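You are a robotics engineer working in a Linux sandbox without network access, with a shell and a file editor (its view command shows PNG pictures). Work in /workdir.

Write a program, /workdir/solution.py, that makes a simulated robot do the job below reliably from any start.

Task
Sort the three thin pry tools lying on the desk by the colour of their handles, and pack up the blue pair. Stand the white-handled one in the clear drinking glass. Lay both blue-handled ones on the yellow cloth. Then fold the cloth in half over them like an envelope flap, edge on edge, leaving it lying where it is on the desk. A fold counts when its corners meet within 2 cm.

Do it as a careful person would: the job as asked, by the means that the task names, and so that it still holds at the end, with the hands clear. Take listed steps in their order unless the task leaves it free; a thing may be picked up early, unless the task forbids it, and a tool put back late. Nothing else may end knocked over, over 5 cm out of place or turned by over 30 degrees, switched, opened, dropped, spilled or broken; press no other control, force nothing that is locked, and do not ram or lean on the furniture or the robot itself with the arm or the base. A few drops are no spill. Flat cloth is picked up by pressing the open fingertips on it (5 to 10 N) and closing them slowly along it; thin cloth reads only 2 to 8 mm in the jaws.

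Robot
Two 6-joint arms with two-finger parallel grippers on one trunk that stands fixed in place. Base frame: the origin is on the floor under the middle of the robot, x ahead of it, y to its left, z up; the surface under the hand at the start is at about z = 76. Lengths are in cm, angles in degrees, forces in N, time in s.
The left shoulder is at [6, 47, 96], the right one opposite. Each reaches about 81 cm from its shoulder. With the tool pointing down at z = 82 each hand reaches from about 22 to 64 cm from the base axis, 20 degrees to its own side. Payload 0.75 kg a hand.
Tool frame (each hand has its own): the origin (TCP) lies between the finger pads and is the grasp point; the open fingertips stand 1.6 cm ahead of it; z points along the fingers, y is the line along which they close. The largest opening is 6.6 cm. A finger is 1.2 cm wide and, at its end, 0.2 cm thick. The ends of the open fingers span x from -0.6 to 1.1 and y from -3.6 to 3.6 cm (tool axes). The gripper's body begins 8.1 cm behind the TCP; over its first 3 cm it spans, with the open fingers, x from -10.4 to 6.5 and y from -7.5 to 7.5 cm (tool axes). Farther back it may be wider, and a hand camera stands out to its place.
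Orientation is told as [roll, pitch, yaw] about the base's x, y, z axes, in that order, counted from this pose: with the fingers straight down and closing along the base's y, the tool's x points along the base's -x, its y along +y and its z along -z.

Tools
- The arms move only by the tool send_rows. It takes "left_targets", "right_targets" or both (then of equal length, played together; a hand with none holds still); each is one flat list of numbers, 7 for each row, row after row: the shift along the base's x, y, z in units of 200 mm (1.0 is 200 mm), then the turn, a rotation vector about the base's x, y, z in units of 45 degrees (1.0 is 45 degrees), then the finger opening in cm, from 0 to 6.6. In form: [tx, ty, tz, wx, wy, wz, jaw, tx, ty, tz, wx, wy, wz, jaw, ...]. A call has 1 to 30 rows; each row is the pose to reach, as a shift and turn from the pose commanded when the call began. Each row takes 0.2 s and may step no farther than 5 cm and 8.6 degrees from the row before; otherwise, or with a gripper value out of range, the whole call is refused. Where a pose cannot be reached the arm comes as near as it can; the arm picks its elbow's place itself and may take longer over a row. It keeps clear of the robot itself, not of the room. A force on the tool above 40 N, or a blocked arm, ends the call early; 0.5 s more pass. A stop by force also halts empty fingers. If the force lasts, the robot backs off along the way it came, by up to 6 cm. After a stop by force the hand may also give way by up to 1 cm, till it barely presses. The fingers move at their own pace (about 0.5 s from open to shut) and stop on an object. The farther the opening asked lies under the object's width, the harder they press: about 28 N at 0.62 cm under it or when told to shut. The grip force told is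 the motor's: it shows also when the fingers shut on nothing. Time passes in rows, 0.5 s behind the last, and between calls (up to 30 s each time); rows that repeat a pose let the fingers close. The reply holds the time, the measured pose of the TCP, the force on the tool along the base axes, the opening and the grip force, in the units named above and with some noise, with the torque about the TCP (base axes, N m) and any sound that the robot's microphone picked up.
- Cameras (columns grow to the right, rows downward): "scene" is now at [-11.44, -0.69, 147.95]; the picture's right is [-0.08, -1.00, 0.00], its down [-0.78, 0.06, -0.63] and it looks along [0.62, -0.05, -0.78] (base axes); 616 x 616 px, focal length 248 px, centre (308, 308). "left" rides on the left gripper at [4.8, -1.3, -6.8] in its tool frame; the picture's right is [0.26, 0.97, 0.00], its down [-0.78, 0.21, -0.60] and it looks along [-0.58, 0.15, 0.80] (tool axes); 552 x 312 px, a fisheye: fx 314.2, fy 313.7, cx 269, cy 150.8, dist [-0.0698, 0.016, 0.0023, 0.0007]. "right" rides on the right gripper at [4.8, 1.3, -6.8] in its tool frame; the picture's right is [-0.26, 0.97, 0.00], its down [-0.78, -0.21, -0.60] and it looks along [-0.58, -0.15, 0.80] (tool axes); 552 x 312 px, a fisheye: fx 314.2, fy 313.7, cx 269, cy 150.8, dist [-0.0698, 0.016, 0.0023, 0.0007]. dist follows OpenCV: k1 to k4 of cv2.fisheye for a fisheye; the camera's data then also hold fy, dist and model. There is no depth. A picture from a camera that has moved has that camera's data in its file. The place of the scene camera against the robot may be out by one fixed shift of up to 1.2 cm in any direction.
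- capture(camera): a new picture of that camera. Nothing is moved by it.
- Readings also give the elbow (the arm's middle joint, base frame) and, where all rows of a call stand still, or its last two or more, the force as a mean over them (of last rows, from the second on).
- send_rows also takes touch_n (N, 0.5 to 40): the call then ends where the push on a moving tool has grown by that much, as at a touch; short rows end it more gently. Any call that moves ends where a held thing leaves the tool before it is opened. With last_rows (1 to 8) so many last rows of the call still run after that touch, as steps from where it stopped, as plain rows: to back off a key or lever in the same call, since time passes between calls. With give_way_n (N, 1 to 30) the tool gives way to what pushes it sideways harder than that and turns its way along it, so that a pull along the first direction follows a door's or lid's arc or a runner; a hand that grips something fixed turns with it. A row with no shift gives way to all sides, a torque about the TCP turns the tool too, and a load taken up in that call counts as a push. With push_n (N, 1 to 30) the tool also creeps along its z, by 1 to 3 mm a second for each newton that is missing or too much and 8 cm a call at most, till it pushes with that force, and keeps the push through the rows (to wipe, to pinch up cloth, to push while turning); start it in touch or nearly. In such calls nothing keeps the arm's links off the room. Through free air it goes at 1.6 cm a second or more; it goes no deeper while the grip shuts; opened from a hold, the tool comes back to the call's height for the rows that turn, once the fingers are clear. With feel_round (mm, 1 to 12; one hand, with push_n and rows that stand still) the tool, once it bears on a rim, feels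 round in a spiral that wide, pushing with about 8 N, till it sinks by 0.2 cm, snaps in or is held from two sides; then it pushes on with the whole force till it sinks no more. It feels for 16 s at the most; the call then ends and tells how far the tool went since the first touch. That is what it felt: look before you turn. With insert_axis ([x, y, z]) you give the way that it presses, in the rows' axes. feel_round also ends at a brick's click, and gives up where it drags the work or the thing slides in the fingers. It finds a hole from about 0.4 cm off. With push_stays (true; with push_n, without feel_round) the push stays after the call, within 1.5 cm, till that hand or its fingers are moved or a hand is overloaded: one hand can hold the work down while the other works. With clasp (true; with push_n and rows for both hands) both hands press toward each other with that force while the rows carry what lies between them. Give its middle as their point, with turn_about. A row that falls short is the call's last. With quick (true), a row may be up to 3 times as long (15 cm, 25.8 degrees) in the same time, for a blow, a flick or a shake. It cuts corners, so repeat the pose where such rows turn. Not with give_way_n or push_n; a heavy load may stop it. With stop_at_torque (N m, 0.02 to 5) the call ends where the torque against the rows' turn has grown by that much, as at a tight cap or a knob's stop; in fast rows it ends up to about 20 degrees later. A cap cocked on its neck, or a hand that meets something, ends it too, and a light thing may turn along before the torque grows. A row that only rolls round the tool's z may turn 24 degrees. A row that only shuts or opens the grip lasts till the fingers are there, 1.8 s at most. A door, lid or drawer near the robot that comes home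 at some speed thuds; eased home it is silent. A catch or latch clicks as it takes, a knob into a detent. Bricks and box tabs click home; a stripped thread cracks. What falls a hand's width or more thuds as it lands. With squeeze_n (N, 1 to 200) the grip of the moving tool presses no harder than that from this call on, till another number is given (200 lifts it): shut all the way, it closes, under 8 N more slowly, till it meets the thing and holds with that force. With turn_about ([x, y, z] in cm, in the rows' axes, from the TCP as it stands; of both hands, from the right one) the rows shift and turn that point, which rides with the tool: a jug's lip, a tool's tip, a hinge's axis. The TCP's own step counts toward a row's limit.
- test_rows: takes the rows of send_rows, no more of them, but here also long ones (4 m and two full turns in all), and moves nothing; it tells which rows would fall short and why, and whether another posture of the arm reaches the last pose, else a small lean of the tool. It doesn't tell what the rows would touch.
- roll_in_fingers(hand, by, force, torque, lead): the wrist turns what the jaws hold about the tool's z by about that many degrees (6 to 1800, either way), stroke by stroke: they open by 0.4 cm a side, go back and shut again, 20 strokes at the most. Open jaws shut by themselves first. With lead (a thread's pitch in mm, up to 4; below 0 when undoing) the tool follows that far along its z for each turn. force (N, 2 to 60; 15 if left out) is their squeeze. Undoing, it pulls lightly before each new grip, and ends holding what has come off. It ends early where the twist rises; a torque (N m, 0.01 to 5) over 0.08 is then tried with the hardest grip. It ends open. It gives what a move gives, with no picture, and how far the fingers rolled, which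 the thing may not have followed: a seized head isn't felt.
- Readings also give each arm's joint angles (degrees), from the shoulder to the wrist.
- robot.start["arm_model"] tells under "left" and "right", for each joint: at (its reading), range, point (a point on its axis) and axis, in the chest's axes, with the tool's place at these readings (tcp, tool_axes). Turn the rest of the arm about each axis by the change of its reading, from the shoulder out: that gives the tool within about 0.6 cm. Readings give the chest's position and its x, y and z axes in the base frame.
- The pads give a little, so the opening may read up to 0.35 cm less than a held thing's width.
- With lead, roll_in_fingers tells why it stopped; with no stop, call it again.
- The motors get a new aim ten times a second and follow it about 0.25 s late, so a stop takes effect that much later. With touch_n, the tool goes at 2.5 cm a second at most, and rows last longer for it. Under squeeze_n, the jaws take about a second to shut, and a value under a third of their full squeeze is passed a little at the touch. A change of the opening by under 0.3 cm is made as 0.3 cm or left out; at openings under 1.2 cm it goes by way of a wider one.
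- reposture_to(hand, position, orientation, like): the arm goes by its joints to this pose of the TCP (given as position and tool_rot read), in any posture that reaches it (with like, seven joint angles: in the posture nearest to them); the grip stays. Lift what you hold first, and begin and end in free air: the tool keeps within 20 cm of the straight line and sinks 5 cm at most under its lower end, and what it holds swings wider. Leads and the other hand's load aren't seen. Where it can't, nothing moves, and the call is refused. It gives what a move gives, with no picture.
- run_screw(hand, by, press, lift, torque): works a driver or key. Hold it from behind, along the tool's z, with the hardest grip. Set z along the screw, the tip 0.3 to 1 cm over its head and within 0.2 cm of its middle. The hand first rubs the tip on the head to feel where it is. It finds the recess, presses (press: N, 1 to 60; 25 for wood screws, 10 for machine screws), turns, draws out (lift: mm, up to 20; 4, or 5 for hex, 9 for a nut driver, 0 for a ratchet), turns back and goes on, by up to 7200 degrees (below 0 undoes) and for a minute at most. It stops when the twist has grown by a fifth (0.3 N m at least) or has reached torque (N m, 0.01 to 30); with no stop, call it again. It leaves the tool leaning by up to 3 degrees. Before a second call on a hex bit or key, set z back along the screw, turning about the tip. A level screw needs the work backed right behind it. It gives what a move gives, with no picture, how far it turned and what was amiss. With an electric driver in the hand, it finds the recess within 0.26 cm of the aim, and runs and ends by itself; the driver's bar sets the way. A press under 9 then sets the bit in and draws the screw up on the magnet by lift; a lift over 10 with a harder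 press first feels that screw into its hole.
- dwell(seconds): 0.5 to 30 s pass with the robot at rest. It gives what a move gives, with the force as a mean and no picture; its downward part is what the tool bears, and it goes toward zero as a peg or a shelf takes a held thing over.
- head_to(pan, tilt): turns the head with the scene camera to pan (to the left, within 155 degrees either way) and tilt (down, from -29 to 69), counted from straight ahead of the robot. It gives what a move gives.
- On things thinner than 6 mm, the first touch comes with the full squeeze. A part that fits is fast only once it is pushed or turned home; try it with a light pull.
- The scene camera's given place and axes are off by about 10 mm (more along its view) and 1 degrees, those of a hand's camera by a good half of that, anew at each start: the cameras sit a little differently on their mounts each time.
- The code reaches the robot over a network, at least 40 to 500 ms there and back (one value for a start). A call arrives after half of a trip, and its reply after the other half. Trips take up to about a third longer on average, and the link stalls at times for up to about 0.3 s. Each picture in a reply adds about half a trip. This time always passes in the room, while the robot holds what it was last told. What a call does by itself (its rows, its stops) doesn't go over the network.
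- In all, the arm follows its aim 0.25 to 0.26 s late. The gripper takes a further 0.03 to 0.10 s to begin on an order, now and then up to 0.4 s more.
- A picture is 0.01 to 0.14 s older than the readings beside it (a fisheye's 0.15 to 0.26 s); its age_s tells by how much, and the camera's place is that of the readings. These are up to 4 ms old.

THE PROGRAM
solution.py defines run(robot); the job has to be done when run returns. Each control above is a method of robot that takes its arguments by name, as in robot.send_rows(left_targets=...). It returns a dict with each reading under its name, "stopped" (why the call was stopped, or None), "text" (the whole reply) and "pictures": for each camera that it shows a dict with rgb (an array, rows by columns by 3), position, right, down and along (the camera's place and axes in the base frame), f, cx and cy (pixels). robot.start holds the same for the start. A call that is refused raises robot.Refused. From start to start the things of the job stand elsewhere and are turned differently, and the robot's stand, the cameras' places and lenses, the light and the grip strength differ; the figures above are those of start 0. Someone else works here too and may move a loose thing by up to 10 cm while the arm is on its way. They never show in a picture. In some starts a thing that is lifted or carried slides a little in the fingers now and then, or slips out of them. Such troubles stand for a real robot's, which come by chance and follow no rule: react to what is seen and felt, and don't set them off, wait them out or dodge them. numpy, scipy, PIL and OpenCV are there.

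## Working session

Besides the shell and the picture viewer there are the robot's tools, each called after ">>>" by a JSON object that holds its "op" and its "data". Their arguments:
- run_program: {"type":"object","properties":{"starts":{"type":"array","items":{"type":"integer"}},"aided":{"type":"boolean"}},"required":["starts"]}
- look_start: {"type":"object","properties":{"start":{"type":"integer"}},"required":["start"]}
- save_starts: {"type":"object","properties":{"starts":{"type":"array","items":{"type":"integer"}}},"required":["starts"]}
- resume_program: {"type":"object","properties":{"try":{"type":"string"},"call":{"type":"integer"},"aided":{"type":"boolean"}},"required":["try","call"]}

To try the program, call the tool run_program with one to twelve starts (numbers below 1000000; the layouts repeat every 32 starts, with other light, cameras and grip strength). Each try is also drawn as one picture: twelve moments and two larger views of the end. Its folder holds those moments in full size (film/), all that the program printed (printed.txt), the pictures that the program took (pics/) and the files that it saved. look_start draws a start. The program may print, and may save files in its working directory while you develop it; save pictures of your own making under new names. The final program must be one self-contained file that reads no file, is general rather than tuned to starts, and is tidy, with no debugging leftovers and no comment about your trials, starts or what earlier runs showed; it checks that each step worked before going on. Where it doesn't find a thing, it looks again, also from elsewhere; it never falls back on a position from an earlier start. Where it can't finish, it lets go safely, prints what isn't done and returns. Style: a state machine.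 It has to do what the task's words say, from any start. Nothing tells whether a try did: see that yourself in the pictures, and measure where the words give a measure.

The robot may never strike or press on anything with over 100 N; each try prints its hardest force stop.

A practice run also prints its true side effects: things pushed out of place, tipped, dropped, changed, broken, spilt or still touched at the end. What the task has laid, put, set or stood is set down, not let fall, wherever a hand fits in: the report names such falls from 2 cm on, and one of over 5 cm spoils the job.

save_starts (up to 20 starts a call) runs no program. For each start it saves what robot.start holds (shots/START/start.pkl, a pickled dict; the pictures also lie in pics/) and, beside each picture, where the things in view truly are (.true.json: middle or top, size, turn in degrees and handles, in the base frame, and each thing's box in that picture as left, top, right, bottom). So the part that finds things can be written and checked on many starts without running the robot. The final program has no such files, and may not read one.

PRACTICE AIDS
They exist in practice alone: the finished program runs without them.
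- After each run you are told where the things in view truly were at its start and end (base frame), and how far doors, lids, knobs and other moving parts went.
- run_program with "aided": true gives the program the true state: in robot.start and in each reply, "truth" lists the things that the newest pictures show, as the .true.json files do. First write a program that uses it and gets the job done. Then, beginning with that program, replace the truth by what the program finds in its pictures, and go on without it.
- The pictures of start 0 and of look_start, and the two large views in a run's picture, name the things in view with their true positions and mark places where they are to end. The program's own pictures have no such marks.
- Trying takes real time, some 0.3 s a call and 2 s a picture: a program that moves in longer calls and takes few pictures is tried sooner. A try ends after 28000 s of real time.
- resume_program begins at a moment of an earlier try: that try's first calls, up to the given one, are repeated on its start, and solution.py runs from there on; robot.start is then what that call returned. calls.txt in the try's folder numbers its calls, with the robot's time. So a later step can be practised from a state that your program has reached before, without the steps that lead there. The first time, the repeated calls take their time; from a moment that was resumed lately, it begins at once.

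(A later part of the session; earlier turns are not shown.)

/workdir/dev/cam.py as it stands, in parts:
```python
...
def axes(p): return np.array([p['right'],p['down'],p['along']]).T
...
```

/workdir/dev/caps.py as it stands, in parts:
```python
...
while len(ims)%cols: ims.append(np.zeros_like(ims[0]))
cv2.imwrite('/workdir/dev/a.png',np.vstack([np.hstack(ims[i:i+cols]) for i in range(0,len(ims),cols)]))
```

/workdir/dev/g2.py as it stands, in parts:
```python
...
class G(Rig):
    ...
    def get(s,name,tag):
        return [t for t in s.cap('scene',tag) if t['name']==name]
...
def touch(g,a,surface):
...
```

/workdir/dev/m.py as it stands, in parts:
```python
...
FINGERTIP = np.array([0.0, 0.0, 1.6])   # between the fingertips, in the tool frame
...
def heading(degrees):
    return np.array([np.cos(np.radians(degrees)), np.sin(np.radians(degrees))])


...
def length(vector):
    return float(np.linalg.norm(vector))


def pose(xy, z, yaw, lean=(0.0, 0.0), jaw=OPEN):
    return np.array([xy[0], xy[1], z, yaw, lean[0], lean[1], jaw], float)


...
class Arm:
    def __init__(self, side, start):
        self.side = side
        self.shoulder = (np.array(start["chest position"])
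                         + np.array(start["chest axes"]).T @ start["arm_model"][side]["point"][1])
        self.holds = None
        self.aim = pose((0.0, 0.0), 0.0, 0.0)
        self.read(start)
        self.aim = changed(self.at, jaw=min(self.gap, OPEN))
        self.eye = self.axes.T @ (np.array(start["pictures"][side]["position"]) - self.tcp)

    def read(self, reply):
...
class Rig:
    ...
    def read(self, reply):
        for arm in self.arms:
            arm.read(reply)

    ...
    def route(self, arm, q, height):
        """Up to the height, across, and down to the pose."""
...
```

>>> {"op": "run_program", "data": {"starts": [18,11,25,2,4,7,13,15,19,28], "aided": true}}

```text
start 18: the program crashed; ended at 1 s after 1 calls; force stops 0; side effects: none; picture: runs/022_start18/film.png
truly, at the start (base frame, cm): pry tool middle [59.6, -32.7, 76.4], turned -135.0 degrees; beaker top [64.9, -49.8, 77.2], turned 30.0 degrees; pry tool middle [56.0, -36.2, 76.4], turned -135.0 degrees; microfibre cloth middle [44.5, -61.9, 76.3], its own corners [[44.8, -38.2, 76.3], [21.8, -61.0, 76.4], [44.1, -84.4, 76.5], [67.0, -61.7, 76.7]], 100% lying open; pry tool middle [52.5, -39.8, 76.4], turned -135.0 degrees; right desk area top [44.6, -61.8, 76.0], turned -135.0 degrees; rinsing glass middle [64.9, -49.8, 80.6], turned 30.0 degrees
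truly, at the end (base frame, cm): pry tool middle [59.6, -32.7, 76.4], turned -135.0 degrees; beaker top [64.9, -49.8, 77.2], turned 30.0 degrees; pry tool middle [56.0, -36.2, 76.4], turned -135.0 degrees; microfibre cloth middle [44.5, -61.9, 76.3], its own corners [[44.8, -38.2, 76.3], [21.8, -61.0, 76.4], [44.1, -84.4, 76.5], [67.0, -61.7, 76.7]], 100% lying open; pry tool middle [52.5, -39.8, 76.4], turned -135.0 degrees; right desk area top [44.6, -61.8, 76.0], turned -135.0 degrees; rinsing glass middle [64.9, -49.8, 80.6], turned 30.0 degrees
Traceback (most recent call last):
  File "solution.py", line 308, in run
    try: _run(robot)
         ~~~~^^^^^^^
  File "solution.py", line 272, in run
    g.play({h:g.route(h,pose(h.shoulder[XY]+30*heading(-30*np.sign(h.shoulder[1])),103,0),100) for h in g.arms})
    ~~~~~~^^^^^^^^^^^^^^^^^^^^^^^^^^^^^^^^^^^^^^^^^^^^^^^^^^^^^^^^^^^^^^^^^^^^^^^^^^^^^^^^^^^^^^^^^^^^^^^^^^^^^^
  File "solution.py", line 162, in play
    raise Setback(trouble)
<run_path>.Setback: left hand out of reach, approached as far as the arm can

start 11: the program crashed; ended at 31 s after 26 calls; force stops 0; side effects: none; picture: runs/022_start11/film.png
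truly, at the start (base frame, cm): pry tool middle [59.6, -32.7, 76.4], turned -135.0 degrees; beaker top [64.8, -51.4, 77.2], turned 140.0 degrees; pry tool middle [56.0, -36.2, 76.4], turned -135.0 degrees; microfibre cloth middle [44.5, -61.9, 76.3], its own corners [[44.8, -38.3, 76.3], [21.8, -61.0, 76.4], [44.1, -84.4, 76.5], [67.0, -61.7, 76.7]], 100% lying open; pry tool middle [52.5, -39.8, 76.4], turned -135.0 degrees; right desk area top [44.5, -61.8, 76.0], turned -135.0 degrees; rinsing glass middle [64.8, -51.4, 80.6], turned 140.0 degrees
truly, at the end (base frame, cm): pry tool middle [58.6, -33.8, 76.3], turned -143.0 degrees; beaker top [64.8, -51.4, 77.2], turned 140.0 degrees; pry tool middle [56.0, -36.2, 76.4], turned -135.0 degrees; microfibre cloth middle [44.5, -61.9, 76.3], its own corners [[44.8, -38.3, 76.3], [21.8, -61.0, 76.4], [44.1, -84.4, 76.5], [67.0, -61.7, 76.7]], 100% lying open; pry tool middle [52.5, -39.8, 76.4], turned -135.0 degrees; right desk area top [44.5, -61.8, 76.0], turned -135.0 degrees; rinsing glass middle [64.8, -51.4, 80.6], turned 140.0 degrees; nippers handle middle [96.9, -37.9, 76.7], turned to -0.0 degrees (shut 0.0, open 14.0); joystick middle [79.0, -65.1, 89.3], turned to -0.0 degrees (shut 0.0, open -12.0); blue nippers middle [98.3, -40.6, 76.7], turned -174.0 degrees; circuit board middle [95.9, -46.7, 76.9], turned -83.0 degrees
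truly, parts that move: joystick turns from 0 (shut) to -12 (open) degrees: -0 at the start, -0 to -0 on the way, -0 at the end; start button slides from 0 (shut) to 3 (open) mm: -0 at the start, -0 to -0 on the way, -0 at the end; select button slides from 0 (shut) to 3 (open) mm: -0 at the start, -0 to -0 on the way, -0 at the end; coin button slides from 0 (shut) to 3 (open) mm: -0 at the start, -0 to -0 on the way, -0 at the end; arcade control panel turns from 0 (shut) to 75 (open) degrees: -0 at the start, -0 to -0 on the way, -0 at the end; b button slides from 0 (shut) to 3 (open) mm: -0 at the start, -0 to -0 on the way, -0 at the end; y button slides from 0 (shut) to 3 (open) mm: -0 at the start, -0 to -0 on the way, -0 at the end; a button slides from 0 (shut) to 3 (open) mm: -0 at the start, -0 to -0 on the way, -0 at the end
Traceback (most recent call last):
  File "solution.py", line 308, in run
    try: _run(robot)
         ~~~~^^^^^^^
  File "solution.py", line 279, in run
    z=pick(g,a,tools[0],f,-4.0,'white')
  File "solution.py", line 266, in pick
    g.grip(a,[3,2,1.2,0,0,0,0]); g.show(a,'shut'); g.shift(a,(0,0,5),1.5); g.cap(a.side,tag+'held')
                                                   ~~~~~~~^^^^^^^^^^^^^^^
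  File "solution.py", line 173, in shift
    self.move(arm, q, step=step, rest=rest)
    ~~~~~~~~~^^^^^^^^^^^^^^^^^^^^^^^^^^^^^^
  File "solution.py", line 168, in move
    self.play({arm: path[1:] + path[-1:] * rest})
    ~~~~~~~~~^^^^^^^^^^^^^^^^^^^^^^^^^^^^^^^^^^^^
  File "solution.py", line 162, in play
    raise Setback(trouble)
<run_path>.Setback: stopped in row 4 (right hand): the held thing left the tool; the commanded pose is now the measured one

start 25: the program ran to its end; ended at 180 s after 127 calls; force stops 0; side effects: none; picture: runs/022_start25/film.png
truly, at the start (base frame, cm): pry tool middle [30.3, 19.0, 76.4], turned -90.0 degrees; beaker top [45.1, 19.9, 77.2], turned 154.0 degrees; pry tool middle [30.3, 14.0, 76.4], turned -90.0 degrees; microfibre cloth middle [40.3, -12.3, 76.3], its own corners [[23.8, 4.7, 76.3], [23.5, -27.7, 76.4], [55.8, -28.5, 76.5], [56.0, 3.7, 76.7]], 100% lying open; pry tool middle [30.3, 9.0, 76.4], turned -90.0 degrees; right desk area top [40.2, -12.2, 76.0], turned -90.0 degrees; rinsing glass middle [45.1, 19.9, 80.6], turned 154.0 degrees; start button middle [64.6, 2.4, 81.1], slid to -0.0 (shut 0.0, open 0.3); joystick middle [66.9, 9.8, 89.3], turned to -0.0 degrees (shut 0.0, open -12.0); select button middle [67.5, -2.6, 81.1], slid to -0.0 (shut 0.0, open 0.3); coin button middle [67.9, 22.0, 87.5], slid to -0.0 (shut 0.0, open 0.3); b button middle [72.7, -1.1, 85.8], slid to -0.0 (shut 0.0, open 0.3); arcade control panel middle [72.1, 3.9, 85.3], turned to -0.0 degrees (shut 0.0, open 75.0); a button middle [74.9, -4.2, 86.0], slid to -0.0 (shut 0.0, open 0.3)
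truly, at the end (base frame, cm): pry tool middle [45.0, 21.2, 82.6], turned 58.0 degrees; beaker top [45.1, 19.9, 77.2], turned 154.0 degrees; pry tool middle [33.1, -5.4, 76.8], turned 177.0 degrees; microfibre cloth middle [40.0, -11.8, 76.3], its own corners [[23.8, 5.5, 76.3], [23.0, -26.8, 76.4], [55.3, -28.4, 76.5], [55.9, 3.8, 76.7]], 100% lying open; pry tool middle [29.8, -6.5, 76.8], turned 177.0 degrees; right desk area top [40.2, -12.2, 76.0], turned -90.0 degrees; rinsing glass middle [45.1, 19.9, 80.6], turned 154.0 degrees; nippers handle middle [60.3, 41.7, 76.7], turned to -0.0 degrees (shut 0.0, open 14.0); blue nippers middle [63.2, 40.8, 76.7], turned -129.0 degrees; circuit board middle [65.9, 34.8, 76.9], turned -38.0 degrees; monitor power button middle [73.3, -44.6, 100.6], slid to -0.0 (shut 0.0, open 0.2); joystick middle [66.9, 9.8, 89.3], turned to -0.0 degrees (shut 0.0, open -12.0)
truly, parts that move: start button slides from 0 (shut) to 3 (open) mm: -0 at the start, -0 to -0 on the way, -0 at the end; joystick turns from 0 (shut) to -12 (open) degrees: -0 at the start, -0 to -0 on the way, -0 at the end; select button slides from 0 (shut) to 3 (open) mm: -0 at the start, -0 to -0 on the way, -0 at the end; coin button slides from 0 (shut) to 3 (open) mm: -0 at the start, -0 to -0 on the way, -0 at the end; b button slides from 0 (shut) to 3 (open) mm: -0 at the start, -0 to -0 on the way, -0 at the end; arcade control panel turns from 0 (shut) to 75 (open) degrees: -0 at the start, -0 to -0 on the way, -0 at the end; a button slides from 0 (shut) to 3 (open) mm: -0 at the start, -0 to -0 on the way, -0 at the end; nippers handle turns from 0 (shut) to 14 (open) degrees: -0 at the start, -0 to -0 on the way, -0 at the end

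start 2: the program crashed; ended at 53 s after 43 calls; force stops 0; side effects: none; picture: runs/022_start2/film.png
truly, at the start (base frame, cm): pry tool middle [30.3, 24.0, 76.4], turned -90.0 degrees; beaker top [45.8, 24.4, 77.2], turned -28.0 degrees; pry tool middle [30.3, 19.0, 76.4], turned -90.0 degrees; microfibre cloth middle [40.3, -7.3, 76.3], its own corners [[23.8, 9.7, 76.3], [23.5, -22.7, 76.4], [55.8, -23.5, 76.5], [56.0, 8.8, 76.7]], 100% lying open; pry tool middle [30.3, 14.0, 76.4], turned -90.0 degrees; right desk area top [40.2, -7.2, 76.0], turned -90.0 degrees; rinsing glass middle [45.8, 24.4, 80.6], turned -28.0 degrees; joystick middle [66.9, 14.8, 89.3], turned to -0.0 degrees (shut 0.0, open -12.0); start button middle [64.6, 7.4, 81.1], slid to -0.0 (shut 0.0, open 0.3); coin button middle [67.9, 27.0, 87.5], slid to -0.0 (shut 0.0, open 0.3); select button middle [67.5, 2.5, 81.1], slid to -0.0 (shut 0.0, open 0.3); b button middle [72.7, 3.9, 85.8], slid to -0.0 (shut 0.0, open 0.3); arcade control panel middle [72.1, 8.9, 85.3], turned to -0.0 degrees (shut 0.0, open 75.0); a button middle [74.9, 0.8, 86.0], slid to -0.0 (shut 0.0, open 0.3); r button middle [76.2, -2.8, 85.6], slid to -0.0 (shut 0.0, open 0.3); y button middle [75.7, 5.8, 87.4], slid to -0.0 (shut 0.0, open 0.3)
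truly, at the end (base frame, cm): pry tool middle [45.5, 25.5, 82.6], turned 113.0 degrees; beaker top [45.8, 24.4, 77.2], turned -28.0 degrees; pry tool middle [30.3, 19.0, 76.4], turned -90.0 degrees; microfibre cloth middle [40.3, -7.3, 76.3], its own corners [[23.8, 9.7, 76.3], [23.5, -22.7, 76.4], [55.8, -23.5, 76.5], [56.0, 8.8, 76.7]], 100% lying open; pry tool middle [30.3, 14.0, 76.4], turned -90.0 degrees; right desk area top [40.2, -7.2, 76.0], turned -90.0 degrees; rinsing glass middle [45.8, 24.4, 80.6], turned -28.0 degrees; joystick middle [66.9, 14.8, 89.3], turned to -0.0 degrees (shut 0.0, open -12.0); coin button middle [67.9, 27.0, 87.5], slid to -0.0 (shut 0.0, open 0.3); arcade control panel middle [72.1, 8.9, 85.3], turned to -0.0 degrees (shut 0.0, open 75.0); circuit board middle [65.9, 39.8, 76.9], turned -38.0 degrees; blue nippers middle [63.2, 45.8, 76.7], turned -129.0 degrees; nippers handle middle [60.3, 46.7, 76.7], turned to -0.0 degrees (shut 0.0, open 14.0); barrel plug middle [71.9, 36.7, 76.7], turned -139.0 degrees; board power plug middle [70.2, 41.0, 76.7], turned -38.0 degrees; video plug middle [69.1, 42.5, 76.8], turned -38.0 degrees
truly, parts that move: joystick turns from 0 (shut) to -12 (open) degrees: -0 at the start, -0 to -0 on the way, -0 at the end; start button slides from 0 (shut) to 3 (open) mm: -0 at the start, -0 to -0 on the way, -0 at the end; coin button slides from 0 (shut) to 3 (open) mm: -0 at the start, -0 to -0 on the way, -0 at the end; select button slides from 0 (shut) to 3 (open) mm: -0 at the start, -0 to -0 on the way, -0 at the end; b button slides from 0 (shut) to 3 (open) mm: -0 at the start, -0 to -0 on the way, -0 at the end; arcade control panel turns from 0 (shut) to 75 (open) degrees: -0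 at the start, -0 to -0 on the way, -0 at the end; a button slides from 0 (shut) to 3 (open) mm: -0 at the start, -0 to -0 on the way, -0 at the end; r button slides from 0 (shut) to 3 (open) mm: -0 at the start, -0 to -0 on the way, -0 at the end
Traceback (most recent call last):
  File "solution.py", line 308, in run
    try: _run(robot)
         ~~~~^^^^^^^
  File "solution.py", line 291, in run
    g.shift(a,-axes_of(a.aim)[:,2]*4+[0,0,2],1.5); g.move(a,changed(a.aim,z=99,jaw=OPEN))
                                                   ~~~~~~^^^^^^^^^^^^^^^^^^^^^^^^^^^^^^^^
  File "solution.py", line 168, in move
    self.play({arm: path[1:] + path[-1:] * rest})
    ~~~~~~~~~^^^^^^^^^^^^^^^^^^^^^^^^^^^^^^^^^^^^
  File "solution.py", line 162, in play
    raise Setback(trouble)
<run_path>.Setback: left hand out of reach, approached as far as the arm can

start 4: the program ran to its end; ended at 196 s after 118 calls; force stops 0; side effects: none; picture: runs/022_start4/film.png
truly, at the start (base frame, cm): pry tool middle [30.3, 24.0, 76.4], turned -90.0 degrees; beaker top [47.6, 23.1, 77.2], turned -37.0 degrees; pry tool middle [30.3, 19.0, 76.4], turned -90.0 degrees; microfibre cloth middle [40.3, -7.3, 76.3], its own corners [[23.8, 9.7, 76.3], [23.5, -22.7, 76.4], [55.8, -23.5, 76.5], [56.0, 8.8, 76.7]], 100% lying open; pry tool middle [30.3, 14.0, 76.4], turned -90.0 degrees; right desk area top [40.2, -7.2, 76.0], turned -90.0 degrees; rinsing glass middle [47.6, 23.1, 80.6], turned -37.0 degrees; coin button middle [67.9, 27.0, 87.5], slid to -0.0 (shut 0.0, open 0.3); joystick middle [66.9, 14.8, 89.3], turned to -0.0 degrees (shut 0.0, open -12.0); nippers handle middle [60.3, 46.7, 76.7], turned to -0.0 degrees (shut 0.0, open 14.0); blue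 nippers middle [63.2, 45.8, 76.7], turned -129.0 degrees; circuit board middle [65.9, 39.8, 76.9], turned -38.0 degrees; screen link lead middle [78.6, 31.4, 98.8]; video plug middle [69.1, 42.5, 76.8], turned -38.0 degrees; board power plug middle [70.2, 41.0, 76.7], turned -38.0 degrees; start button middle [64.6, 7.4, 81.1], slid to -0.0 (shut 0.0, open 0.3)
truly, at the end (base frame, cm): pry tool middle [47.8, 24.2, 82.6], turned 84.0 degrees; beaker top [47.6, 23.1, 77.2], turned -37.0 degrees; pry tool middle [32.6, -5.4, 76.8], turned 12.0 degrees; microfibre cloth middle [40.3, -7.4, 76.4], its own corners [[23.7, 9.1, 76.3], [23.6, -22.3, 76.5], [55.8, -23.5, 76.5], [55.9, 8.8, 76.8]], 100% lying open; pry tool middle [30.2, -6.9, 76.8], turned 179.0 degrees; right desk area top [40.2, -7.2, 76.0], turned -90.0 degrees; rinsing glass middle [47.6, 23.1, 80.6], turned -37.0 degrees; joystick middle [66.9, 14.8, 89.3], turned to -0.0 degrees (shut 0.0, open -12.0); nippers handle middle [60.3, 46.7, 76.7], turned to -0.0 degrees (shut 0.0, open 14.0); wall lamp button middle [63.0, -61.1, 98.2], slid to -0.0 (shut 0.0, open 0.3); blue nippers middle [63.2, 45.8, 76.7], turned -129.0 degrees; circuit board middle [65.9, 39.8, 76.9], turned -38.0 degrees
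truly, parts that move: coin button slides from 0 (shut) to 3 (open) mm: -0 at the start, -0 to -0 on the way, -0 at the end; joystick turns from 0 (shut) to -12 (open) degrees: -0 at the start, -0 to -0 on the way, -0 at the end; nippers handle turns from 0 (shut) to 14 (open) degrees: -0 at the start, -0 to -0 on the way, -0 at the end; start button slides from 0 (shut) to 3 (open) mm: -0 at the start, -0 to -0 on the way, -0 at the end; arcade control panel turns from 0 (shut) to 75 (open) degrees: -0 at the start, -0 to -0 on the way, -0 at the end; select button slides from 0 (shut) to 3 (open) mm: -0 at the start, -0 to -0 on the way, -0 at the end; b button slides from 0 (shut) to 3 (open) mm: -0 at the start, -0 to -0 on the way, -0 at the end; y button slides from 0 (shut) to 3 (open) mm: -0 at the start, -0 to -0 on the way, -0 at the end

start 7: the program crashed; ended at 48 s after 45 calls; force stops 0; side effects: none; picture: runs/022_start7/film.png
truly, at the start (base frame, cm): pry tool middle [30.3, 24.0, 76.4], turned -90.0 degrees; beaker top [46.4, 25.4, 77.2], turned 50.0 degrees; pry tool middle [30.3, 19.0, 76.4], turned -90.0 degrees; microfibre cloth middle [40.3, -7.3, 76.3], its own corners [[23.8, 9.7, 76.3], [23.5, -22.7, 76.4], [55.8, -23.5, 76.5], [56.0, 8.8, 76.7]], 100% lying open; pry tool middle [30.3, 14.0, 76.4], turned -90.0 degrees; right desk area top [40.2, -7.2, 76.0], turned -90.0 degrees; rinsing glass middle [46.4, 25.4, 80.6], turned 50.0 degrees; coin button middle [67.9, 27.0, 87.5], slid to -0.0 (shut 0.0, open 0.3); nippers handle middle [60.3, 46.7, 76.7], turned to -0.0 degrees (shut 0.0, open 14.0); blue nippers middle [63.2, 45.8, 76.7], turned -129.0 degrees; task lamp switch middle [54.6, -26.2,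 78.8], slid to 0.0 (shut 0.0, open 0.7); circuit board middle [65.9, 39.8, 76.9], turned -38.0 degrees; joystick middle [66.9, 14.8, 89.3], turned to -0.0 degrees (shut 0.0, open -12.0); screen link lead middle [78.6, 31.4, 98.8]; video plug middle [69.1, 42.5, 76.8], turned -38.0 degrees; start button middle [64.6, 7.4, 81.1], slid to -0.0 (shut 0.0, open 0.3)
truly, at the end (base frame, cm): pry tool middle [33.6, 32.4, 76.3], turned 105.0 degrees; beaker top [46.4, 25.4, 77.2], turned 51.0 degrees; pry tool middle [45.8, 26.5, 82.6], turned 110.0 degrees; microfibre cloth middle [40.3, -7.3, 76.3], its own corners [[23.8, 9.7, 76.3], [23.5, -22.7, 76.4], [55.8, -23.5, 76.5], [56.0, 8.8, 76.7]], 100% lying open; pry tool middle [30.3, 14.0, 76.4], turned -90.0 degrees; right desk area top [40.2, -7.2, 76.0], turned -90.0 degrees; rinsing glass middle [46.4, 25.4, 80.6], turned 51.0 degrees; coin button middle [67.9, 27.0, 87.5], slid to -0.0 (shut 0.0, open 0.3); joystick middle [66.9, 14.8, 89.3], turned to -0.0 degrees (shut 0.0, open -12.0); circuit board middle [65.9, 39.8, 76.9], turned -38.0 degrees; blue nippers middle [63.2, 45.8, 76.7], turned -129.0 degrees; arcade control panel middle [72.1, 8.9, 85.3], turned to -0.0 degrees (shut 0.0, open 75.0); nippers handle middle [60.3, 46.7, 76.7], turned to -0.0 degrees (shut 0.0, open 14.0); barrel plug middle [71.9, 36.7, 76.7], turned -139.0 degrees; board power plug middle [70.2, 41.0, 76.7], turned -38.0 degrees; video plug middle [69.1, 42.5, 76.8], turned -38.0 degrees
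truly, parts that move: coin button slides from 0 (shut) to 3 (open) mm: -0 at the start, -0 to -0 on the way, -0 at the end; nippers handle turns from 0 (shut) to 14 (open) degrees: -0 at the start, -0 to -0 on the way, -0 at the end; task lamp switch slides from 0 (shut) to 7 (open) mm: 0 at the start, 0 to 0 on the way, 0 at the end; joystick turns from 0 (shut) to -12 (open) degrees: -0 at the start, -0 to -0 on the way, -0 at the end; start button slides from 0 (shut) to 3 (open) mm: -0 at the start, -0 to -0 on the way, -0 at the end; monitor power button slides from 0 (shut) to 2 (open) mm: -0 at the start, -0 to -0 on the way, -0 at the end; arcade control panel turns from 0 (shut) to 75 (open) degrees: -0 at the start, -0 to -0 on the way, -0 at the end; select button slides from 0 (shut) to 3 (open) mm: -0 at the start, -0 to -0 on the way, -0 at the end
Traceback (most recent call last):
  File "solution.py", line 308, in run
    try: _run(robot)
         ~~~~^^^^^^^
  File "solution.py", line 291, in run
    g.shift(a,-axes_of(a.aim)[:,2]*4+[0,0,2],1.5); g.move(a,changed(a.aim,z=99,jaw=OPEN))
                                                   ~~~~~~^^^^^^^^^^^^^^^^^^^^^^^^^^^^^^^^
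  File "solution.py", line 168, in move
    self.play({arm: path[1:] + path[-1:] * rest})
    ~~~~~~~~~^^^^^^^^^^^^^^^^^^^^^^^^^^^^^^^^^^^^
  File "solution.py", line 162, in play
    raise Setback(trouble)
<run_path>.Setback: left hand out of reach, approached as far as the arm can

start 13: the program ran to its end; ended at 140 s after 115 calls; force stops 0; side effects: none; picture: runs/022_start13/film.png
truly, at the start (base frame, cm): pry tool middle [30.3, 24.0, 76.4], turned -90.0 degrees; beaker top [43.3, 19.8, 77.2], turned 85.0 degrees; pry tool middle [30.3, 19.0, 76.4], turned -90.0 degrees; microfibre cloth middle [40.3, -7.3, 76.3], its own corners [[23.8, 9.7, 76.3], [23.5, -22.7, 76.4], [55.8, -23.5, 76.5], [56.0, 8.8, 76.7]], 100% lying open; pry tool middle [30.3, 14.0, 76.4], turned -90.0 degrees; right desk area top [40.2, -7.2, 76.0], turned -90.0 degrees; rinsing glass middle [43.3, 19.8, 80.6], turned 85.0 degrees; joystick middle [66.9, 14.8, 89.3], turned to -0.0 degrees (shut 0.0, open -12.0); start button middle [64.6, 7.4, 81.1], slid to -0.0 (shut 0.0, open 0.3); coin button middle [67.9, 27.0, 87.5], slid to -0.0 (shut 0.0, open 0.3); select button middle [67.5, 2.5, 81.1], slid to -0.0 (shut 0.0, open 0.3); b button middle [72.7, 3.9, 85.8], slid to -0.0 (shut 0.0, open 0.3); arcade control panel middle [72.1, 8.9, 85.3], turned to -0.0 degrees (shut 0.0, open 75.0); a button middle [74.9, 0.8, 86.0], slid to -0.0 (shut 0.0, open 0.3); r button middle [76.2, -2.8, 85.6], slid to -0.0 (shut 0.0, open 0.3); y button middle [75.7, 5.8, 87.4], slid to -0.0 (shut 0.0, open 0.3)
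truly, at the end (base frame, cm): pry tool middle [44.3, 20.7, 82.7], turned -132.0 degrees; beaker top [43.2, 19.8, 77.2], turned 84.0 degrees; pry tool middle [33.7, 26.5, 76.3], turned 104.0 degrees; microfibre cloth middle [39.0, -6.5, 76.3], its own corners [[22.9, 10.9, 76.3], [22.7, -21.5, 76.4], [54.0, -23.3, 76.5], [55.2, 8.7, 76.8]], 100% lying open; pry tool middle [32.4, -5.4, 76.8], turned 176.0 degrees; right desk area top [40.2, -7.2, 76.0], turned -90.0 degrees; rinsing glass middle [43.2, 19.8, 80.6], turned 84.0 degrees; joystick middle [66.9, 14.8, 89.3], turned to -0.0 degrees (shut 0.0, open -12.0); nippers handle middle [60.3, 46.7, 76.7], turned to -0.0 degrees (shut 0.0, open 14.0); blue nippers middle [63.2, 45.8, 76.7], turned -129.0 degrees; circuit board middle [65.9, 39.8, 76.9], turned -38.0 degrees; wall lamp button middle [63.0, -61.1, 98.2], slid to -0.0 (shut 0.0, open 0.3)
truly, parts that move: joystick turns from 0 (shut) to -12 (open) degrees: -0 at the start, -0 to -0 on the way, -0 at the end; start button slides from 0 (shut) to 3 (open) mm: -0 at the start, -0 to -0 on the way, -0 at the end; coin button slides from 0 (shut) to 3 (open) mm: -0 at the start, -0 to -0 on the way, -0 at the end; select button slides from 0 (shut) to 3 (open) mm: -0 at the start, -0 to -0 on the way, -0 at the end; b button slides from 0 (shut) to 3 (open) mm: -0 at the start, -0 to -0 on the way, -0 at the end; arcade control panel turns from 0 (shut) to 75 (open) degrees: -0 at the start, -0 to -0 on the way, -0 at the end; a button slides from 0 (shut) to 3 (open) mm: -0 at the start, -0 to -0 on the way, -0 at the end; r button slides from 0 (shut) to 3 (open) mm: -0 at the start, -0 to -0 on the way, -0 at the end

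start 15: the program ran to its end; ended at 183 s after 128 calls; force stops 0; side effects: none; picture: runs/022_start15/film.png
truly, at the start (base frame, cm): pry tool middle [30.3, 24.0, 76.4], turned -90.0 degrees; beaker top [43.5, 15.4, 77.2], turned 157.0 degrees; pry tool middle [30.3, 19.0, 76.4], turned -90.0 degrees; microfibre cloth middle [40.3, -7.3, 76.3], its own corners [[23.8, 9.7, 76.3], [23.5, -22.7, 76.4], [55.8, -23.5, 76.5], [56.0, 8.8, 76.7]], 100% lying open; pry tool middle [30.3, 14.0, 76.4], turned -90.0 degrees; right desk area top [40.2, -7.2, 76.0], turned -90.0 degrees; rinsing glass middle [43.5, 15.4, 80.6], turned 157.0 degrees; task lamp switch middle [54.6, -26.2, 78.8], slid to 0.0 (shut 0.0, open 0.7); select button middle [67.5, 2.5, 81.1], slid to -0.0 (shut 0.0, open 0.3); joystick middle [66.9, 14.8, 89.3], turned to -0.0 degrees (shut 0.0, open -12.0); coin button middle [67.9, 27.0, 87.5], slid to -0.0 (shut 0.0, open 0.3); b button middle [72.7, 3.9, 85.8], slid to -0.0 (shut 0.0, open 0.3); arcade control panel middle [72.1, 8.9, 85.3], turned to -0.0 degrees (shut 0.0, open 75.0); a button middle [74.9, 0.8, 86.0], slid to -0.0 (shut 0.0, open 0.3); r button middle [76.2, -2.8, 85.6], slid to -0.0 (shut 0.0, open 0.3); y button middle [75.7, 5.8, 87.4], slid to -0.0 (shut 0.0, open 0.3)
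truly, at the end (base frame, cm): pry tool middle [44.1, 16.3, 82.6], turned 156.0 degrees; beaker top [43.5, 15.4, 77.2], turned 157.0 degrees; pry tool middle [33.4, -6.5, 76.8], turned -178.0 degrees; microfibre cloth middle [40.3, -7.1, 76.3], its own corners [[23.9, 9.9, 76.3], [23.5, -21.7, 76.5], [55.6, -23.6, 76.5], [56.1, 8.8, 76.7]], 100% lying open; pry tool middle [30.0, -7.2, 76.8], turned 180.0 degrees; right desk area top [40.2, -7.2, 76.0], turned -90.0 degrees; rinsing glass middle [43.5, 15.4, 80.6], turned 157.0 degrees; joystick middle [66.9, 14.8, 89.3], turned to -0.0 degrees (shut 0.0, open -12.0); nippers handle middle [60.3, 46.7, 76.7], turned to -0.0 degrees (shut 0.0, open 14.0); monitor power button middle [73.3, -39.6, 100.6], slid to -0.0 (shut 0.0, open 0.2); blue nippers middle [63.2, 45.8, 76.7], turned -129.0 degrees; circuit board middle [65.9, 39.8, 76.9], turned -38.0 degrees
truly, parts that move: task lamp switch slides from 0 (shut) to 7 (open) mm: 0 at the start, 0 to 0 on the way, 0 at the end; select button slides from 0 (shut) to 3 (open) mm: -0 at the start, -0 to -0 on the way, -0 at the end; joystick turns from 0 (shut) to -12 (open) degrees: -0 at the start, -0 to -0 on the way, -0 at the end; coin button slides from 0 (shut) to 3 (open) mm: -0 at the start, -0 to -0 on the way, -0 at the end; b button slides from 0 (shut) to 3 (open) mm: -0 at the start, -0 to -0 on the way, -0 at the end; arcade control panel turns from 0 (shut) to 75 (open) degrees: -0 at the start, -0 to -0 on the way, -0 at the end; a button slides from 0 (shut) to 3 (open) mm: -0 at the start, -0 to -0 on the way, -0 at the end; r button slides from 0 (shut) to 3 (open) mm: -0 at the start, -0 to -0 on the way, -0 at the end

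start 19: the program crashed; ended at 42 s after 42 calls; force stops 0; side effects: none; picture: runs/022_start19/film.png
truly, at the start (base frame, cm): pry tool middle [30.3, 24.0, 76.4], turned -90.0 degrees; beaker top [46.0, 24.5, 77.2], turned -146.0 degrees; pry tool middle [30.3, 19.0, 76.4], turned -90.0 degrees; microfibre cloth middle [40.3, -7.3, 76.3], its own corners [[23.8, 9.7, 76.3], [23.5, -22.7, 76.4], [55.8, -23.5, 76.5], [56.0, 8.8, 76.7]], 100% lying open; pry tool middle [30.3, 14.0, 76.4], turned -90.0 degrees; right desk area top [40.2, -7.2, 76.0], turned -90.0 degrees; rinsing glass middle [46.0, 24.5, 80.6], turned -146.0 degrees; joystick middle [66.9, 14.8, 89.3], turned to -0.0 degrees (shut 0.0, open -12.0); coin button middle [67.9, 27.0, 87.5], slid to -0.0 (shut 0.0, open 0.3); task lamp switch middle [54.6, -26.2, 78.8], slid to 0.0 (shut 0.0, open 0.7); start button middle [64.6, 7.4, 81.1], slid to -0.0 (shut 0.0, open 0.3); select button middle [67.5, 2.5, 81.1], slid to -0.0 (shut 0.0, open 0.3); screen link lead middle [78.6, 31.4, 98.8]; arcade control panel middle [72.1, 8.9, 85.3], turned to -0.0 degrees (shut 0.0, open 75.0); circuit board middle [65.9, 39.8, 76.9], turned -38.0 degrees; nippers handle middle [60.3, 46.7, 76.7], turned to -0.0 degrees (shut 0.0, open 14.0)
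truly, at the end (base frame, cm): pry tool middle [46.3, 25.7, 82.6], turned 167.0 degrees; beaker top [46.0, 24.5, 77.2], turned -146.0 degrees; pry tool middle [30.3, 19.0, 76.4], turned -90.0 degrees; microfibre cloth middle [40.3, -7.3, 76.3], its own corners [[23.8, 9.7, 76.3], [23.5, -22.7, 76.4], [55.8, -23.5, 76.5], [56.0, 8.8, 76.7]], 100% lying open; pry tool middle [30.3, 14.0, 76.4], turned -90.0 degrees; right desk area top [40.2, -7.2, 76.0], turned -90.0 degrees; rinsing glass middle [46.0, 24.5, 80.6], turned -146.0 degrees; joystick middle [66.9, 14.8, 89.3], turned to -0.0 degrees (shut 0.0, open -12.0); coin button middle [67.9, 27.0, 87.5], slid to -0.0 (shut 0.0, open 0.3); arcade control panel middle [72.1, 8.9, 85.3], turned to -0.0 degrees (shut 0.0, open 75.0); circuit board middle [65.9, 39.8, 76.9], turned -38.0 degrees; select button middle [67.5, 2.5, 81.1], slid to -0.0 (shut 0.0, open 0.3); blue nippers middle [63.2, 45.8, 76.7], turned -129.0 degrees; nippers handle middle [60.3, 46.7, 76.7], turned to -0.0 degrees (shut 0.0, open 14.0); b button middle [72.7, 3.9, 85.8], slid to -0.0 (shut 0.0, open 0.3); barrel plug middle [71.9, 36.7, 76.7], turned -139.0 degrees
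truly, parts that move: joystick turns from 0 (shut) to -12 (open) degrees: -0 at the start, -0 to -0 on the way, -0 at the end; coin button slides from 0 (shut) to 3 (open) mm: -0 at the start, -0 to -0 on the way, -0 at the end; task lamp switch slides from 0 (shut) to 7 (open) mm: 0 at the start, 0 to 0 on the way, 0 at the end; start button slides from 0 (shut) to 3 (open) mm: -0 at the start, -0 to -0 on the way, -0 at the end; select button slides from 0 (shut) to 3 (open) mm: -0 at the start, -0 to -0 on the way, -0 at the end; arcade control panel turns from 0 (shut) to 75 (open) degrees: -0 at the start, -0 to -0 on the way, -0 at the end; nippers handle turns from 0 (shut) to 14 (open) degrees: -0 at the start, -0 to -0 on the way, -0 at the end; b button slides from 0 (shut) to 3 (open) mm: -0 at the start, -0 to -0 on the way, -0 at the end
Traceback (most recent call last):
  File "solution.py", line 308, in run
    try: _run(robot)
         ~~~~^^^^^^^
  File "solution.py", line 291, in run
    g.shift(a,-axes_of(a.aim)[:,2]*4+[0,0,2],1.5); g.move(a,changed(a.aim,z=99,jaw=OPEN))
                                                   ~~~~~~^^^^^^^^^^^^^^^^^^^^^^^^^^^^^^^^
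  File "solution.py", line 168, in move
    self.play({arm: path[1:] + path[-1:] * rest})
    ~~~~~~~~~^^^^^^^^^^^^^^^^^^^^^^^^^^^^^^^^^^^^
  File "solution.py", line 162, in play
    raise Setback(trouble)
<run_path>.Setback: left hand out of reach, approached as far as the arm can

start 28: the program ran to its end; ended at 163 s after 123 calls; force stops 0; side effects: none; picture: runs/022_start28/film.png
truly, at the start (base frame, cm): pry tool middle [30.3, 24.0, 76.4], turned -90.0 degrees; beaker top [48.1, 23.3, 77.2], turned 142.0 degrees; pry tool middle [30.3, 19.0, 76.4], turned -90.0 degrees; microfibre cloth middle [40.3, -7.3, 76.3], its own corners [[23.8, 9.7, 76.3], [23.5, -22.7, 76.4], [55.8, -23.5, 76.5], [56.0, 8.7, 76.7]], 100% lying open; pry tool middle [30.3, 14.0, 76.4], turned -90.0 degrees; right desk area top [40.2, -7.2, 76.0], turned -90.0 degrees; rinsing glass middle [48.1, 23.3, 80.6], turned 142.0 degrees; coin button middle [67.9, 27.0, 87.5], slid to -0.0 (shut 0.0, open 0.3); nippers handle middle [60.3, 46.7, 76.7], turned to -0.0 degrees (shut 0.0, open 14.0); blue nippers middle [63.2, 45.8, 76.7], turned -129.0 degrees; circuit board middle [65.9, 39.8, 76.9], turned -38.0 degrees; joystick middle [66.9, 14.8, 89.3], turned to -0.0 degrees (shut 0.0, open -12.0); video plug middle [69.1, 42.5, 76.8], turned -38.0 degrees; board power plug middle [70.2, 40.9, 76.7], turned -38.0 degrees; barrel plug middle [71.9, 36.7, 76.7], turned -139.0 degrees; screen link lead middle [78.6, 31.4, 98.8]
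truly, at the end (base frame, cm): pry tool middle [48.5, 24.3, 82.6], turned -120.0 degrees; beaker top [48.1, 23.2, 77.2], turned 142.0 degrees; pry tool middle [32.3, -6.4, 76.8], turned 172.0 degrees; microfibre cloth middle [40.0, -6.7, 76.3], its own corners [[24.0, 10.7, 76.3], [22.9, -21.4, 76.4], [55.1, -23.5, 76.5], [56.1, 8.7, 76.7]], 100% lying open; pry tool middle [29.4, -7.0, 76.8], turned 174.0 degrees; right desk area top [40.2, -7.2, 76.0], turned -90.0 degrees; rinsing glass middle [48.1, 23.2, 80.6], turned 142.0 degrees; joystick middle [66.9, 14.8, 89.3], turned to -0.0 degrees (shut 0.0, open -12.0); nippers handle middle [60.3, 46.7, 76.7], turned to -0.0 degrees (shut 0.0, open 14.0); wall lamp button middle [63.0, -61.2, 98.2], slid to -0.0 (shut 0.0, open 0.3); blue nippers middle [63.2, 45.8, 76.7], turned -129.0 degrees; circuit board middle [65.9, 39.8, 76.9], turned -38.0 degrees
truly, parts that move: coin button slides from 0 (shut) to 3 (open) mm: -0 at the start, -0 to -0 on the way, -0 at the end; nippers handle turns from 0 (shut) to 14 (open) degrees: -0 at the start, -0 to -0 on the way, -0 at the end; joystick turns from 0 (shut) to -12 (open) degrees: -0 at the start, -0 to -0 on the way, -0 at the end; start button slides from 0 (shut) to 3 (open) mm: -0 at the start, -0 to -0 on the way, -0 at the end; arcade control panel turns from 0 (shut) to 75 (open) degrees: -0 at the start, -0 to -0 on the way, -0 at the end; select button slides from 0 (shut) to 3 (open) mm: -0 at the start, -0 to -0 on the way, -0 at the end; b button slides from 0 (shut) to 3 (open) mm: -0 at the start, -0 to -0 on the way, -0 at the end; y button slides from 0 (shut) to 3 (open) mm: -0 at the start, -0 to -0 on the way, -0 at the end
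```

```bash
cd /workdir; for s in 7 13 11; do echo == $s; sed -e 's/ J=.*//' runs/022_start$s/log.txt | cut -c1-260; done; grep -h -e MOVED -e phi runs/022_start{2,4,15,19,25,28}/log.txt | cut -c1-200
```

```text
== 7
MOVED 12.7 pry tool [32.9 30.9 76.3] 102.0 [array([26.29, 24.19, 82.07]), array([ 32.17, -31.91, 104.89])]
MOVED 14.7 pry tool [33.6 32.4 76.3] 105.0 [array([26.1 , 19.34, 79.45]), array([ 32.15, -31.92, 104.9 ])]
  steps [(77.01, 0.58, 5.8), (76.8, 0.62, 6.0), (76.46, 0.53, 5.8), (76.21, 0.53, 5.9), (75.97, 0.54, 6.7), (75.97, 0.79, 14.9)]
  ease [(76.0, 0.03, -1.9), (76.03, -0.24, -6.4)]
touch    t=26 l at=[26.1  19.32 76.03  0.1   0.2   1.  ] lag=[-0.21  0.51 -0.24] F=[ 3.03 -3.33 -6.41] gap=4.03
shut     t=29 l at=[25.99 19.31 76.05 -0.2   0.    0.9 ] lag=[-0.32  0.5  -0.22] F=[ 3.21 -4.64 -2.98] gap=0.55
phi 90.0 in [(array([-0.2,  1.7, 83.5]), 25, [77.2, 89.8])]
== 13
  steps [(76.7, 0.73, 6.9), (76.42, 0.7, 6.9), (76.19, 0.72, 8.2), (76.18, 0.96, 17.1)]
  ease [(76.23, 0.05, -6.5)]
touch    t=22 l at=[25.97 24.4  76.23  0.3   0.1   0.2 ] lag=[-0.32  0.4   0.05] F=[ 3.62 -3.48 -6.52] gap=3.98
shut     t=25 l at=[25.88 24.42 76.24 -0.1  -0.2   0.3 ] lag=[-0.41  0.42  0.06] F=[ 2.94 -3.75 -2.71] gap=0.56
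phi 75.0 in [(array([ 0.9,  0.7, 84.2]), 17, [77.6, 90.7])]
MOVED 53.6 pry tool [32.5 24.1 76.3] 97.0 [array([27.74, 19.09, 82.42]), array([ 31.94, -31.91, 104.97])]
MOVED 55.7 pry tool [33.7 26.5 76.3] 104.0 [array([27.55, 14.44, 79.08]), array([ 31.94, -31.91, 104.98])]
  steps [(76.85, 0.4, 5.5), (76.68, 0.48, 6.0), (76.45, 0.5, 5.8), (76.27, 0.57, 8.0)]
  ease [(76.28, 0.01, 0.6), (76.3, -0.27, -2.9), (76.33, -0.54, -5.3)]
touch    t=66 l at=[27.47 14.54 76.33  0.4  -0.    0.6 ] lag=[-0.37  0.61 -0.54] F=[ 2.75 -3.26 -5.33] gap=3.98
shut     t=69 l at=[27.41 14.51 76.33  0.1  -0.1   0.6 ] lag=[-0.44  0.58 -0.54] F=[ 3.46 -5.83 -2.7 ] gap=0.56
  steps [(77.44, 0.21, 5.1), (77.27, 0.29, 5.1), (77.05, 0.32, 5.7), (76.88, 0.4, 6.0), (76.72, 0.49, 6.5), (76.67, 0.69, 8.4)]
  ease [(76.71, 0.04, 3.9), (76.75, -0.22, 2.6)]
  steps [(76.88, 0.54, 6.0), (76.69, 0.6, 6.3), (76.64, 0.8, 10.5)]
  ease [(76.72, 0.08, 1.6)]
touch    t=111 l at=[  36.49   26.93   76.72 -166.11   -1.55    0.85] lag=[-0.38  0.13  0.08] F=[-2.38  0.56  1.65] gap=3.98
shut     t=113 l at=[  36.47   26.97   76.74 -166.22   -1.67    0.93] lag=[-0.39  0.16  0.1 ] F=[-0.76 -0.98 -0.82] gap=0.0
  steps [(77.48, 0.29, 4.8), (77.26, 0.32, 5.4), (77.02, 0.33, 5.0), (76.66, 0.22, 5.7), (76.65, 0.46, 6.9), (76.6, 0.66, 9.1)]
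  ease [(76.62, 0.02, 4.7), (76.66, -0.24, 2.6)]
== 11
  steps [(76.58, 0.08, 4.6), (76.35, 0.1, 5.0), (76.15, 0.15, 4.7), (76.05, 0.3, 7.3)]
  ease [(76.04, -0.01, 5.9), (76.04, -0.31, 1.9), (76.03, -0.62, -0.1)]
touch    t=27 r at=[ 56.5  -30.01  76.03 -45.    -0.49  -0.78] lag=[-0.31 -0.26 -0.62] F=[ 0.91  0.   -0.08] gap=4.0
shut     t=29 r at=[ 56.48 -30.03  75.98 -44.9   -0.42  -0.85] lag=[-0.32 -0.28 -0.67] F=[11.61  3.48  1.22] gap=0.56
phi 90.0 in [(array([ 0. ,  1.3, 84.1]), 20, [77.6, 90.6])]
phi 75.0 in [(array([ 1.1,  1.4, 84.6]), 16, [78.0, 91.2])]
phi 60.0 in [(array([ 0.4,  1.3, 83.4]), 24, [77.1, 89.8])]
phi 90.0 in [(array([ 0.4,  1.2, 84.1]), 20, [77.5, 90.6])]
phi 75.0 in [(array([ 0.4,  1.3, 83.8]), 22, [77.4, 90.2])]
phi 75.0 in [(array([-0.3,  1.5, 83.2]), 28, [77.1, 89.4])]
```

```bash
cd /workdir
cat > dev/v0.py <<'EOF'


# ---------------------------------------------------------------- pictures

class View:
    """A picture together with the camera that took it."""

    def __init__(self, picture, shift=0.0):
        self.rgb = np.asarray(picture["rgb"], np.float32)
        self.origin = np.array(picture["position"], float) + shift
        self.axes = np.array([picture[key] for key in ("right", "down", "along")], float)
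        self.focal = np.array([picture["f"], picture.get("fy", picture["f"])])
        self.centre = np.array([picture["cx"], picture["cy"]])
        self.dist = picture.get("dist")

    def pixels(self, points):
        local = (np.asarray(points, float) - self.origin) @ self.axes.T
        if self.dist is None:
            scale = 1.0 / np.maximum(local[..., 2], 1e-3)
        else:
            radius = np.hypot(local[..., 0], local[..., 1]) + 1e-9
            angle = np.minimum(np.arctan2(radius, local[..., 2]), 1.5)
            scale = angle * np.polyval([*self.dist[::-1], 1.0], angle ** 2) / radius
        return local[..., :2] * scale[..., None] * self.focal + self.centre

    def sample(self, points):
        """The colours at a grid of points in the room, and which of the points are in the picture."""
        pixels = self.pixels(points).astype(np.float32)
        inside = np.all((pixels >= 0) & (pixels <= np.array(self.rgb.shape[1::-1]) - 1), axis=-1)
        return cv2.remap(self.rgb, pixels, None, cv2.INTER_LINEAR, borderMode=cv2.BORDER_REPLICATE), inside


class Plan:
    """A level rectangle of the room as a view shows it, drawn to scale; its columns run along the yaw."""

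    def __init__(self, view, centre, half, z, cell, yaw=0.0):
        self.cell = cell
        self.along, self.across = (np.arange(-round(h / cell), round(h / cell) + 1) * cell
                                   for h in np.broadcast_to(half, 2))
        self.xy = (np.asarray(centre[:2]) + self.along[None, :, None] * heading(yaw)
                   + self.across[:, None, None] * heading(yaw + 90.0))
        self.rgb, self.seen = view.sample(np.dstack([self.xy, np.full(self.xy.shape[:2], z)]))

    def cells(self, cm):
        return max(1, int(round(cm / self.cell)))

    def blur(self, image, cm):
        return cv2.GaussianBlur(image, (0, 0), cm / self.cell)


def yellow(rgb):
    red, green, blue = np.moveaxis(rgb, -1, 0)
    return (red > 70) & (green < 1.1 * red) & (green > 0.58 * red) & (blue < 0.58 * green)


def blueness(rgb):
    red, green, blue = np.moveaxis(rgb, -1, 0)
    return np.minimum(blue - red, 3.0 * (blue - 0.85 * green)) / (blue + 25.0)


def dark(rgb):
    return rgb.max(axis=-1) < 75


def camera_shift(view, arm):
    """How far a hand's camera sits from its given place, in the tool frame, judged by the fingertips."""
    brightness = cv2.GaussianBlur(view.rgb[..., :2].max(axis=-1), (0, 0), 0.8)
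    tips, found = [], []
    for side in (-1.0, 1.0):
        tip = arm.tcp + arm.axes @ [0.4, side * (arm.gap / 2 + 0.05), FINGERTIP[2]]
        expected = view.pixels(tip)
        outward = view.pixels(tip + arm.axes @ [0.3, -0.1 * side, 0.3]) - expected
        rows, columns = np.indices(brightness.shape)
        window = np.hypot(columns - expected[0], rows - expected[1]) < 55
        finger, ground = np.percentile(brightness[window], [4, 70])
        parts, _ = ndimage.label(ndimage.binary_opening(brightness < 0.6 * finger + 0.4 * ground))
        shape = np.isin(parts, [p for p in np.unique(parts[-1]) if p]) & window
        if ground < finger + 50 or not shape.any():
            return None
        points = np.argwhere(shape)[:, ::-1]
        apex = points[np.argmax(points @ outward)]
        if not 0.03 < shape[np.hypot(columns - apex[0], rows - apex[1]) < 14].mean() < 0.36:
            return None
        tips.append(tip)
        found.append(apex + outward / length(outward))
    fit = optimize.least_squares(lambda s: (view.pixels(np.array(tips) - arm.axes @ s) - found).ravel(), np.zeros(3))
    return fit.x if np.abs(fit.fun).max() < 4.0 and length(fit.x) < 1.8 else None
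EOF
cat > dev/h.py <<'EOF'
"harness: loads m.py + v*.py and captures"
import pickle,glob,os,sys,json,time
exec(''.join(open(f'/workdir/dev/{n}.py').read() for n in ('m','v0','v1') if os.path.exists(f'/workdir/dev/{n}.py')))
np.set_printoptions(precision=2, suppress=True, linewidth=200)
class FA:
    def __init__(s,d,side):
        s.side=side; s.aim=pose((0,0),0,0); Arm.read(s,d)
def load(f,cam=None):
    d=pickle.load(open(f,'rb')); cam=cam or next(iter(d['pictures'])); return d,d['pictures'][cam],(FA(d,cam) if cam!='scene' else None)
def name(f): return f.split('/')[-2].replace('_start',':')+':'+os.path.basename(f)[4:-4]
_cal={}
def cal(run,side):
    if (run,side) not in _cal:
        S=[]
        for f in sorted(glob.glob(f'{run}/cap_*_{side}.pkl')):
            d,p,a=load(f)
            if a.gap>6:
                s=camera_shift(View(p),a)
                if s is not None: S.append(s)
        _cal[run,side]=np.median(S,0) if S else np.zeros(3)
    return _cal[run,side]
def view(f):
    d,p,a=load(f)
    return d,(View(p,a.axes@cal(os.path.dirname(f),a.side)) if a else View(p)),a
def u8(im): return np.ascontiguousarray(np.clip(im,0,255).astype(np.uint8)[...,::-1]) if im.ndim==3 else cv2.cvtColor(np.clip(im,0,255).astype(np.uint8),cv2.COLOR_GRAY2BGR)
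def mont(ims,cols,labels=None):
    H=max(i.shape[0] for i in ims); W=max(i.shape[1] for i in ims); out=np.zeros((H*(-(-len(ims)//cols)),W*cols,3),np.uint8)
    for k,i in enumerate(ims):
        y,x=k//cols*H,k%cols*W; out[y:y+i.shape[0],x:x+i.shape[1]]=i
        if labels: cv2.putText(out,labels[k],(x+2,y+11),0,0.38,(0,0,255),1)
    cv2.imwrite('/workdir/dev/a.png',out)
EOF
cat > dev/t3.py <<'EOF'
exec(open('/workdir/dev/h.py').read())
for run in sorted(glob.glob('runs/02[12]_*')):
  for side in('left','right'):
    S=[];n=0
    for f in sorted(glob.glob(f'{run}/cap_*_{side}.pkl')):
        d,p,a=load(f)
        if a.gap>6:
            n+=1; s=camera_shift(View(p),a)
            if s is not None: S.append(s)
    if n: print(run,side,n,len(S),np.median(S,0) if S else None,np.abs(S-np.median(S,0)).max(0) if S else None)
EOF
python3 dev/t3.py
```

```text
runs/021_start21 left 10 7 [ 0.18 -0.17 -1.1 ] [0.18 0.13 0.11]
runs/021_start21 right 2 0 None None
runs/021_start6 left 10 5 [-0.39  0.51  0.23] [0.06 0.12 0.06]
runs/021_start6 right 2 0 None None
runs/022_start11 right 3 0 None None
runs/022_start13 left 8 5 [-1.5   0.17  0.51] [0.08 0.02 0.04]
runs/022_start15 left 8 6 [-0.06 -0.69 -1.  ] [0.17 0.1  0.22]
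runs/022_start19 left 3 2 [0.3  0.15 0.47] [0.02 0.02 0.05]
runs/022_start2 left 3 3 [-0.09 -0.   -0.85] [0.03 0.04 0.04]
runs/022_start25 left 8 6 [-0.16 -0.72 -1.07] [0.05 0.06 0.1 ]
runs/022_start28 left 8 6 [-0.82 -0.26  0.66] [0.08 0.05 0.06]
runs/022_start4 left 8 6 [ 0.33  0.01 -1.15] [0.08 0.08 0.07]
runs/022_start7 left 3 1 [-1.01  0.69  1.08] [0. 0. 0.]
```

```bash
cd /workdir; sed -i 's/rows - expected\[1\]) < 55/rows - expected[1]) < 80/; s/length(fit.x) < 1.8/length(fit.x) < 3.0/' dev/v0.py; cat > dev/t3.py <<'EOF'
exec(open('/workdir/dev/h.py').read())
ims=[];lab=[]
for i in range(32):
  for side in('right',):
    d,p,a=load(f'shots/{i}/start.pkl',side); v=View(p); s=camera_shift(v,a); print(i,s,end=' | ')
    if i%3==0 or i==11:
        im=u8(v.rgb)
        for sg in(-1,1):
            t=a.tcp+a.axes@[0.4,sg*3.35,1.6]; cv2.circle(im,tuple(v.pixels(t).round().astype(int).tolist()),3,(255,0,0),1)
            if s is not None: cv2.circle(im,tuple(v.pixels(t-a.axes@s).round().astype(int).tolist()),4,(0,0,255),1)
        ims.append(im[:220,60:480]); lab.append(str(i))
mont(ims,3,lab)
EOF
python3 dev/t3.py
```

```text
0 [-1.01 -0.02 -0.63] | 1 [-0.37  0.4  -0.16] | 2 None | 3 None | 4 None | 5 [ 0.52  0.26 -0.67] | 6 [-0.03  0.56 -0.23] | 7 [-0.79  0.17  0.19] | 8 None | 9 None | 10 None | 11 [ 0.15  0.12 -0.21] | 12 None | 13 [ 0.36  0.27 -0.69] | 14 [-1.03 -0.18 -0.05] | 15 [-0.58  0.3   0.14] | 16 None | 17 None | 18 [-1.76  0.14  0.62] | 19 None | 20 [-0.39  0.28  0.76] | 21 None | 22 [-0.31  0.15 -0.28] | 23 None | 24 None | 25 None | 26 None | 27 [-0.07  0.3  -0.34] | 28 None | 29 [-0.25 -0.42  0.24] | 30 [-0.18 -0.36  0.08] | 31 None | 
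```

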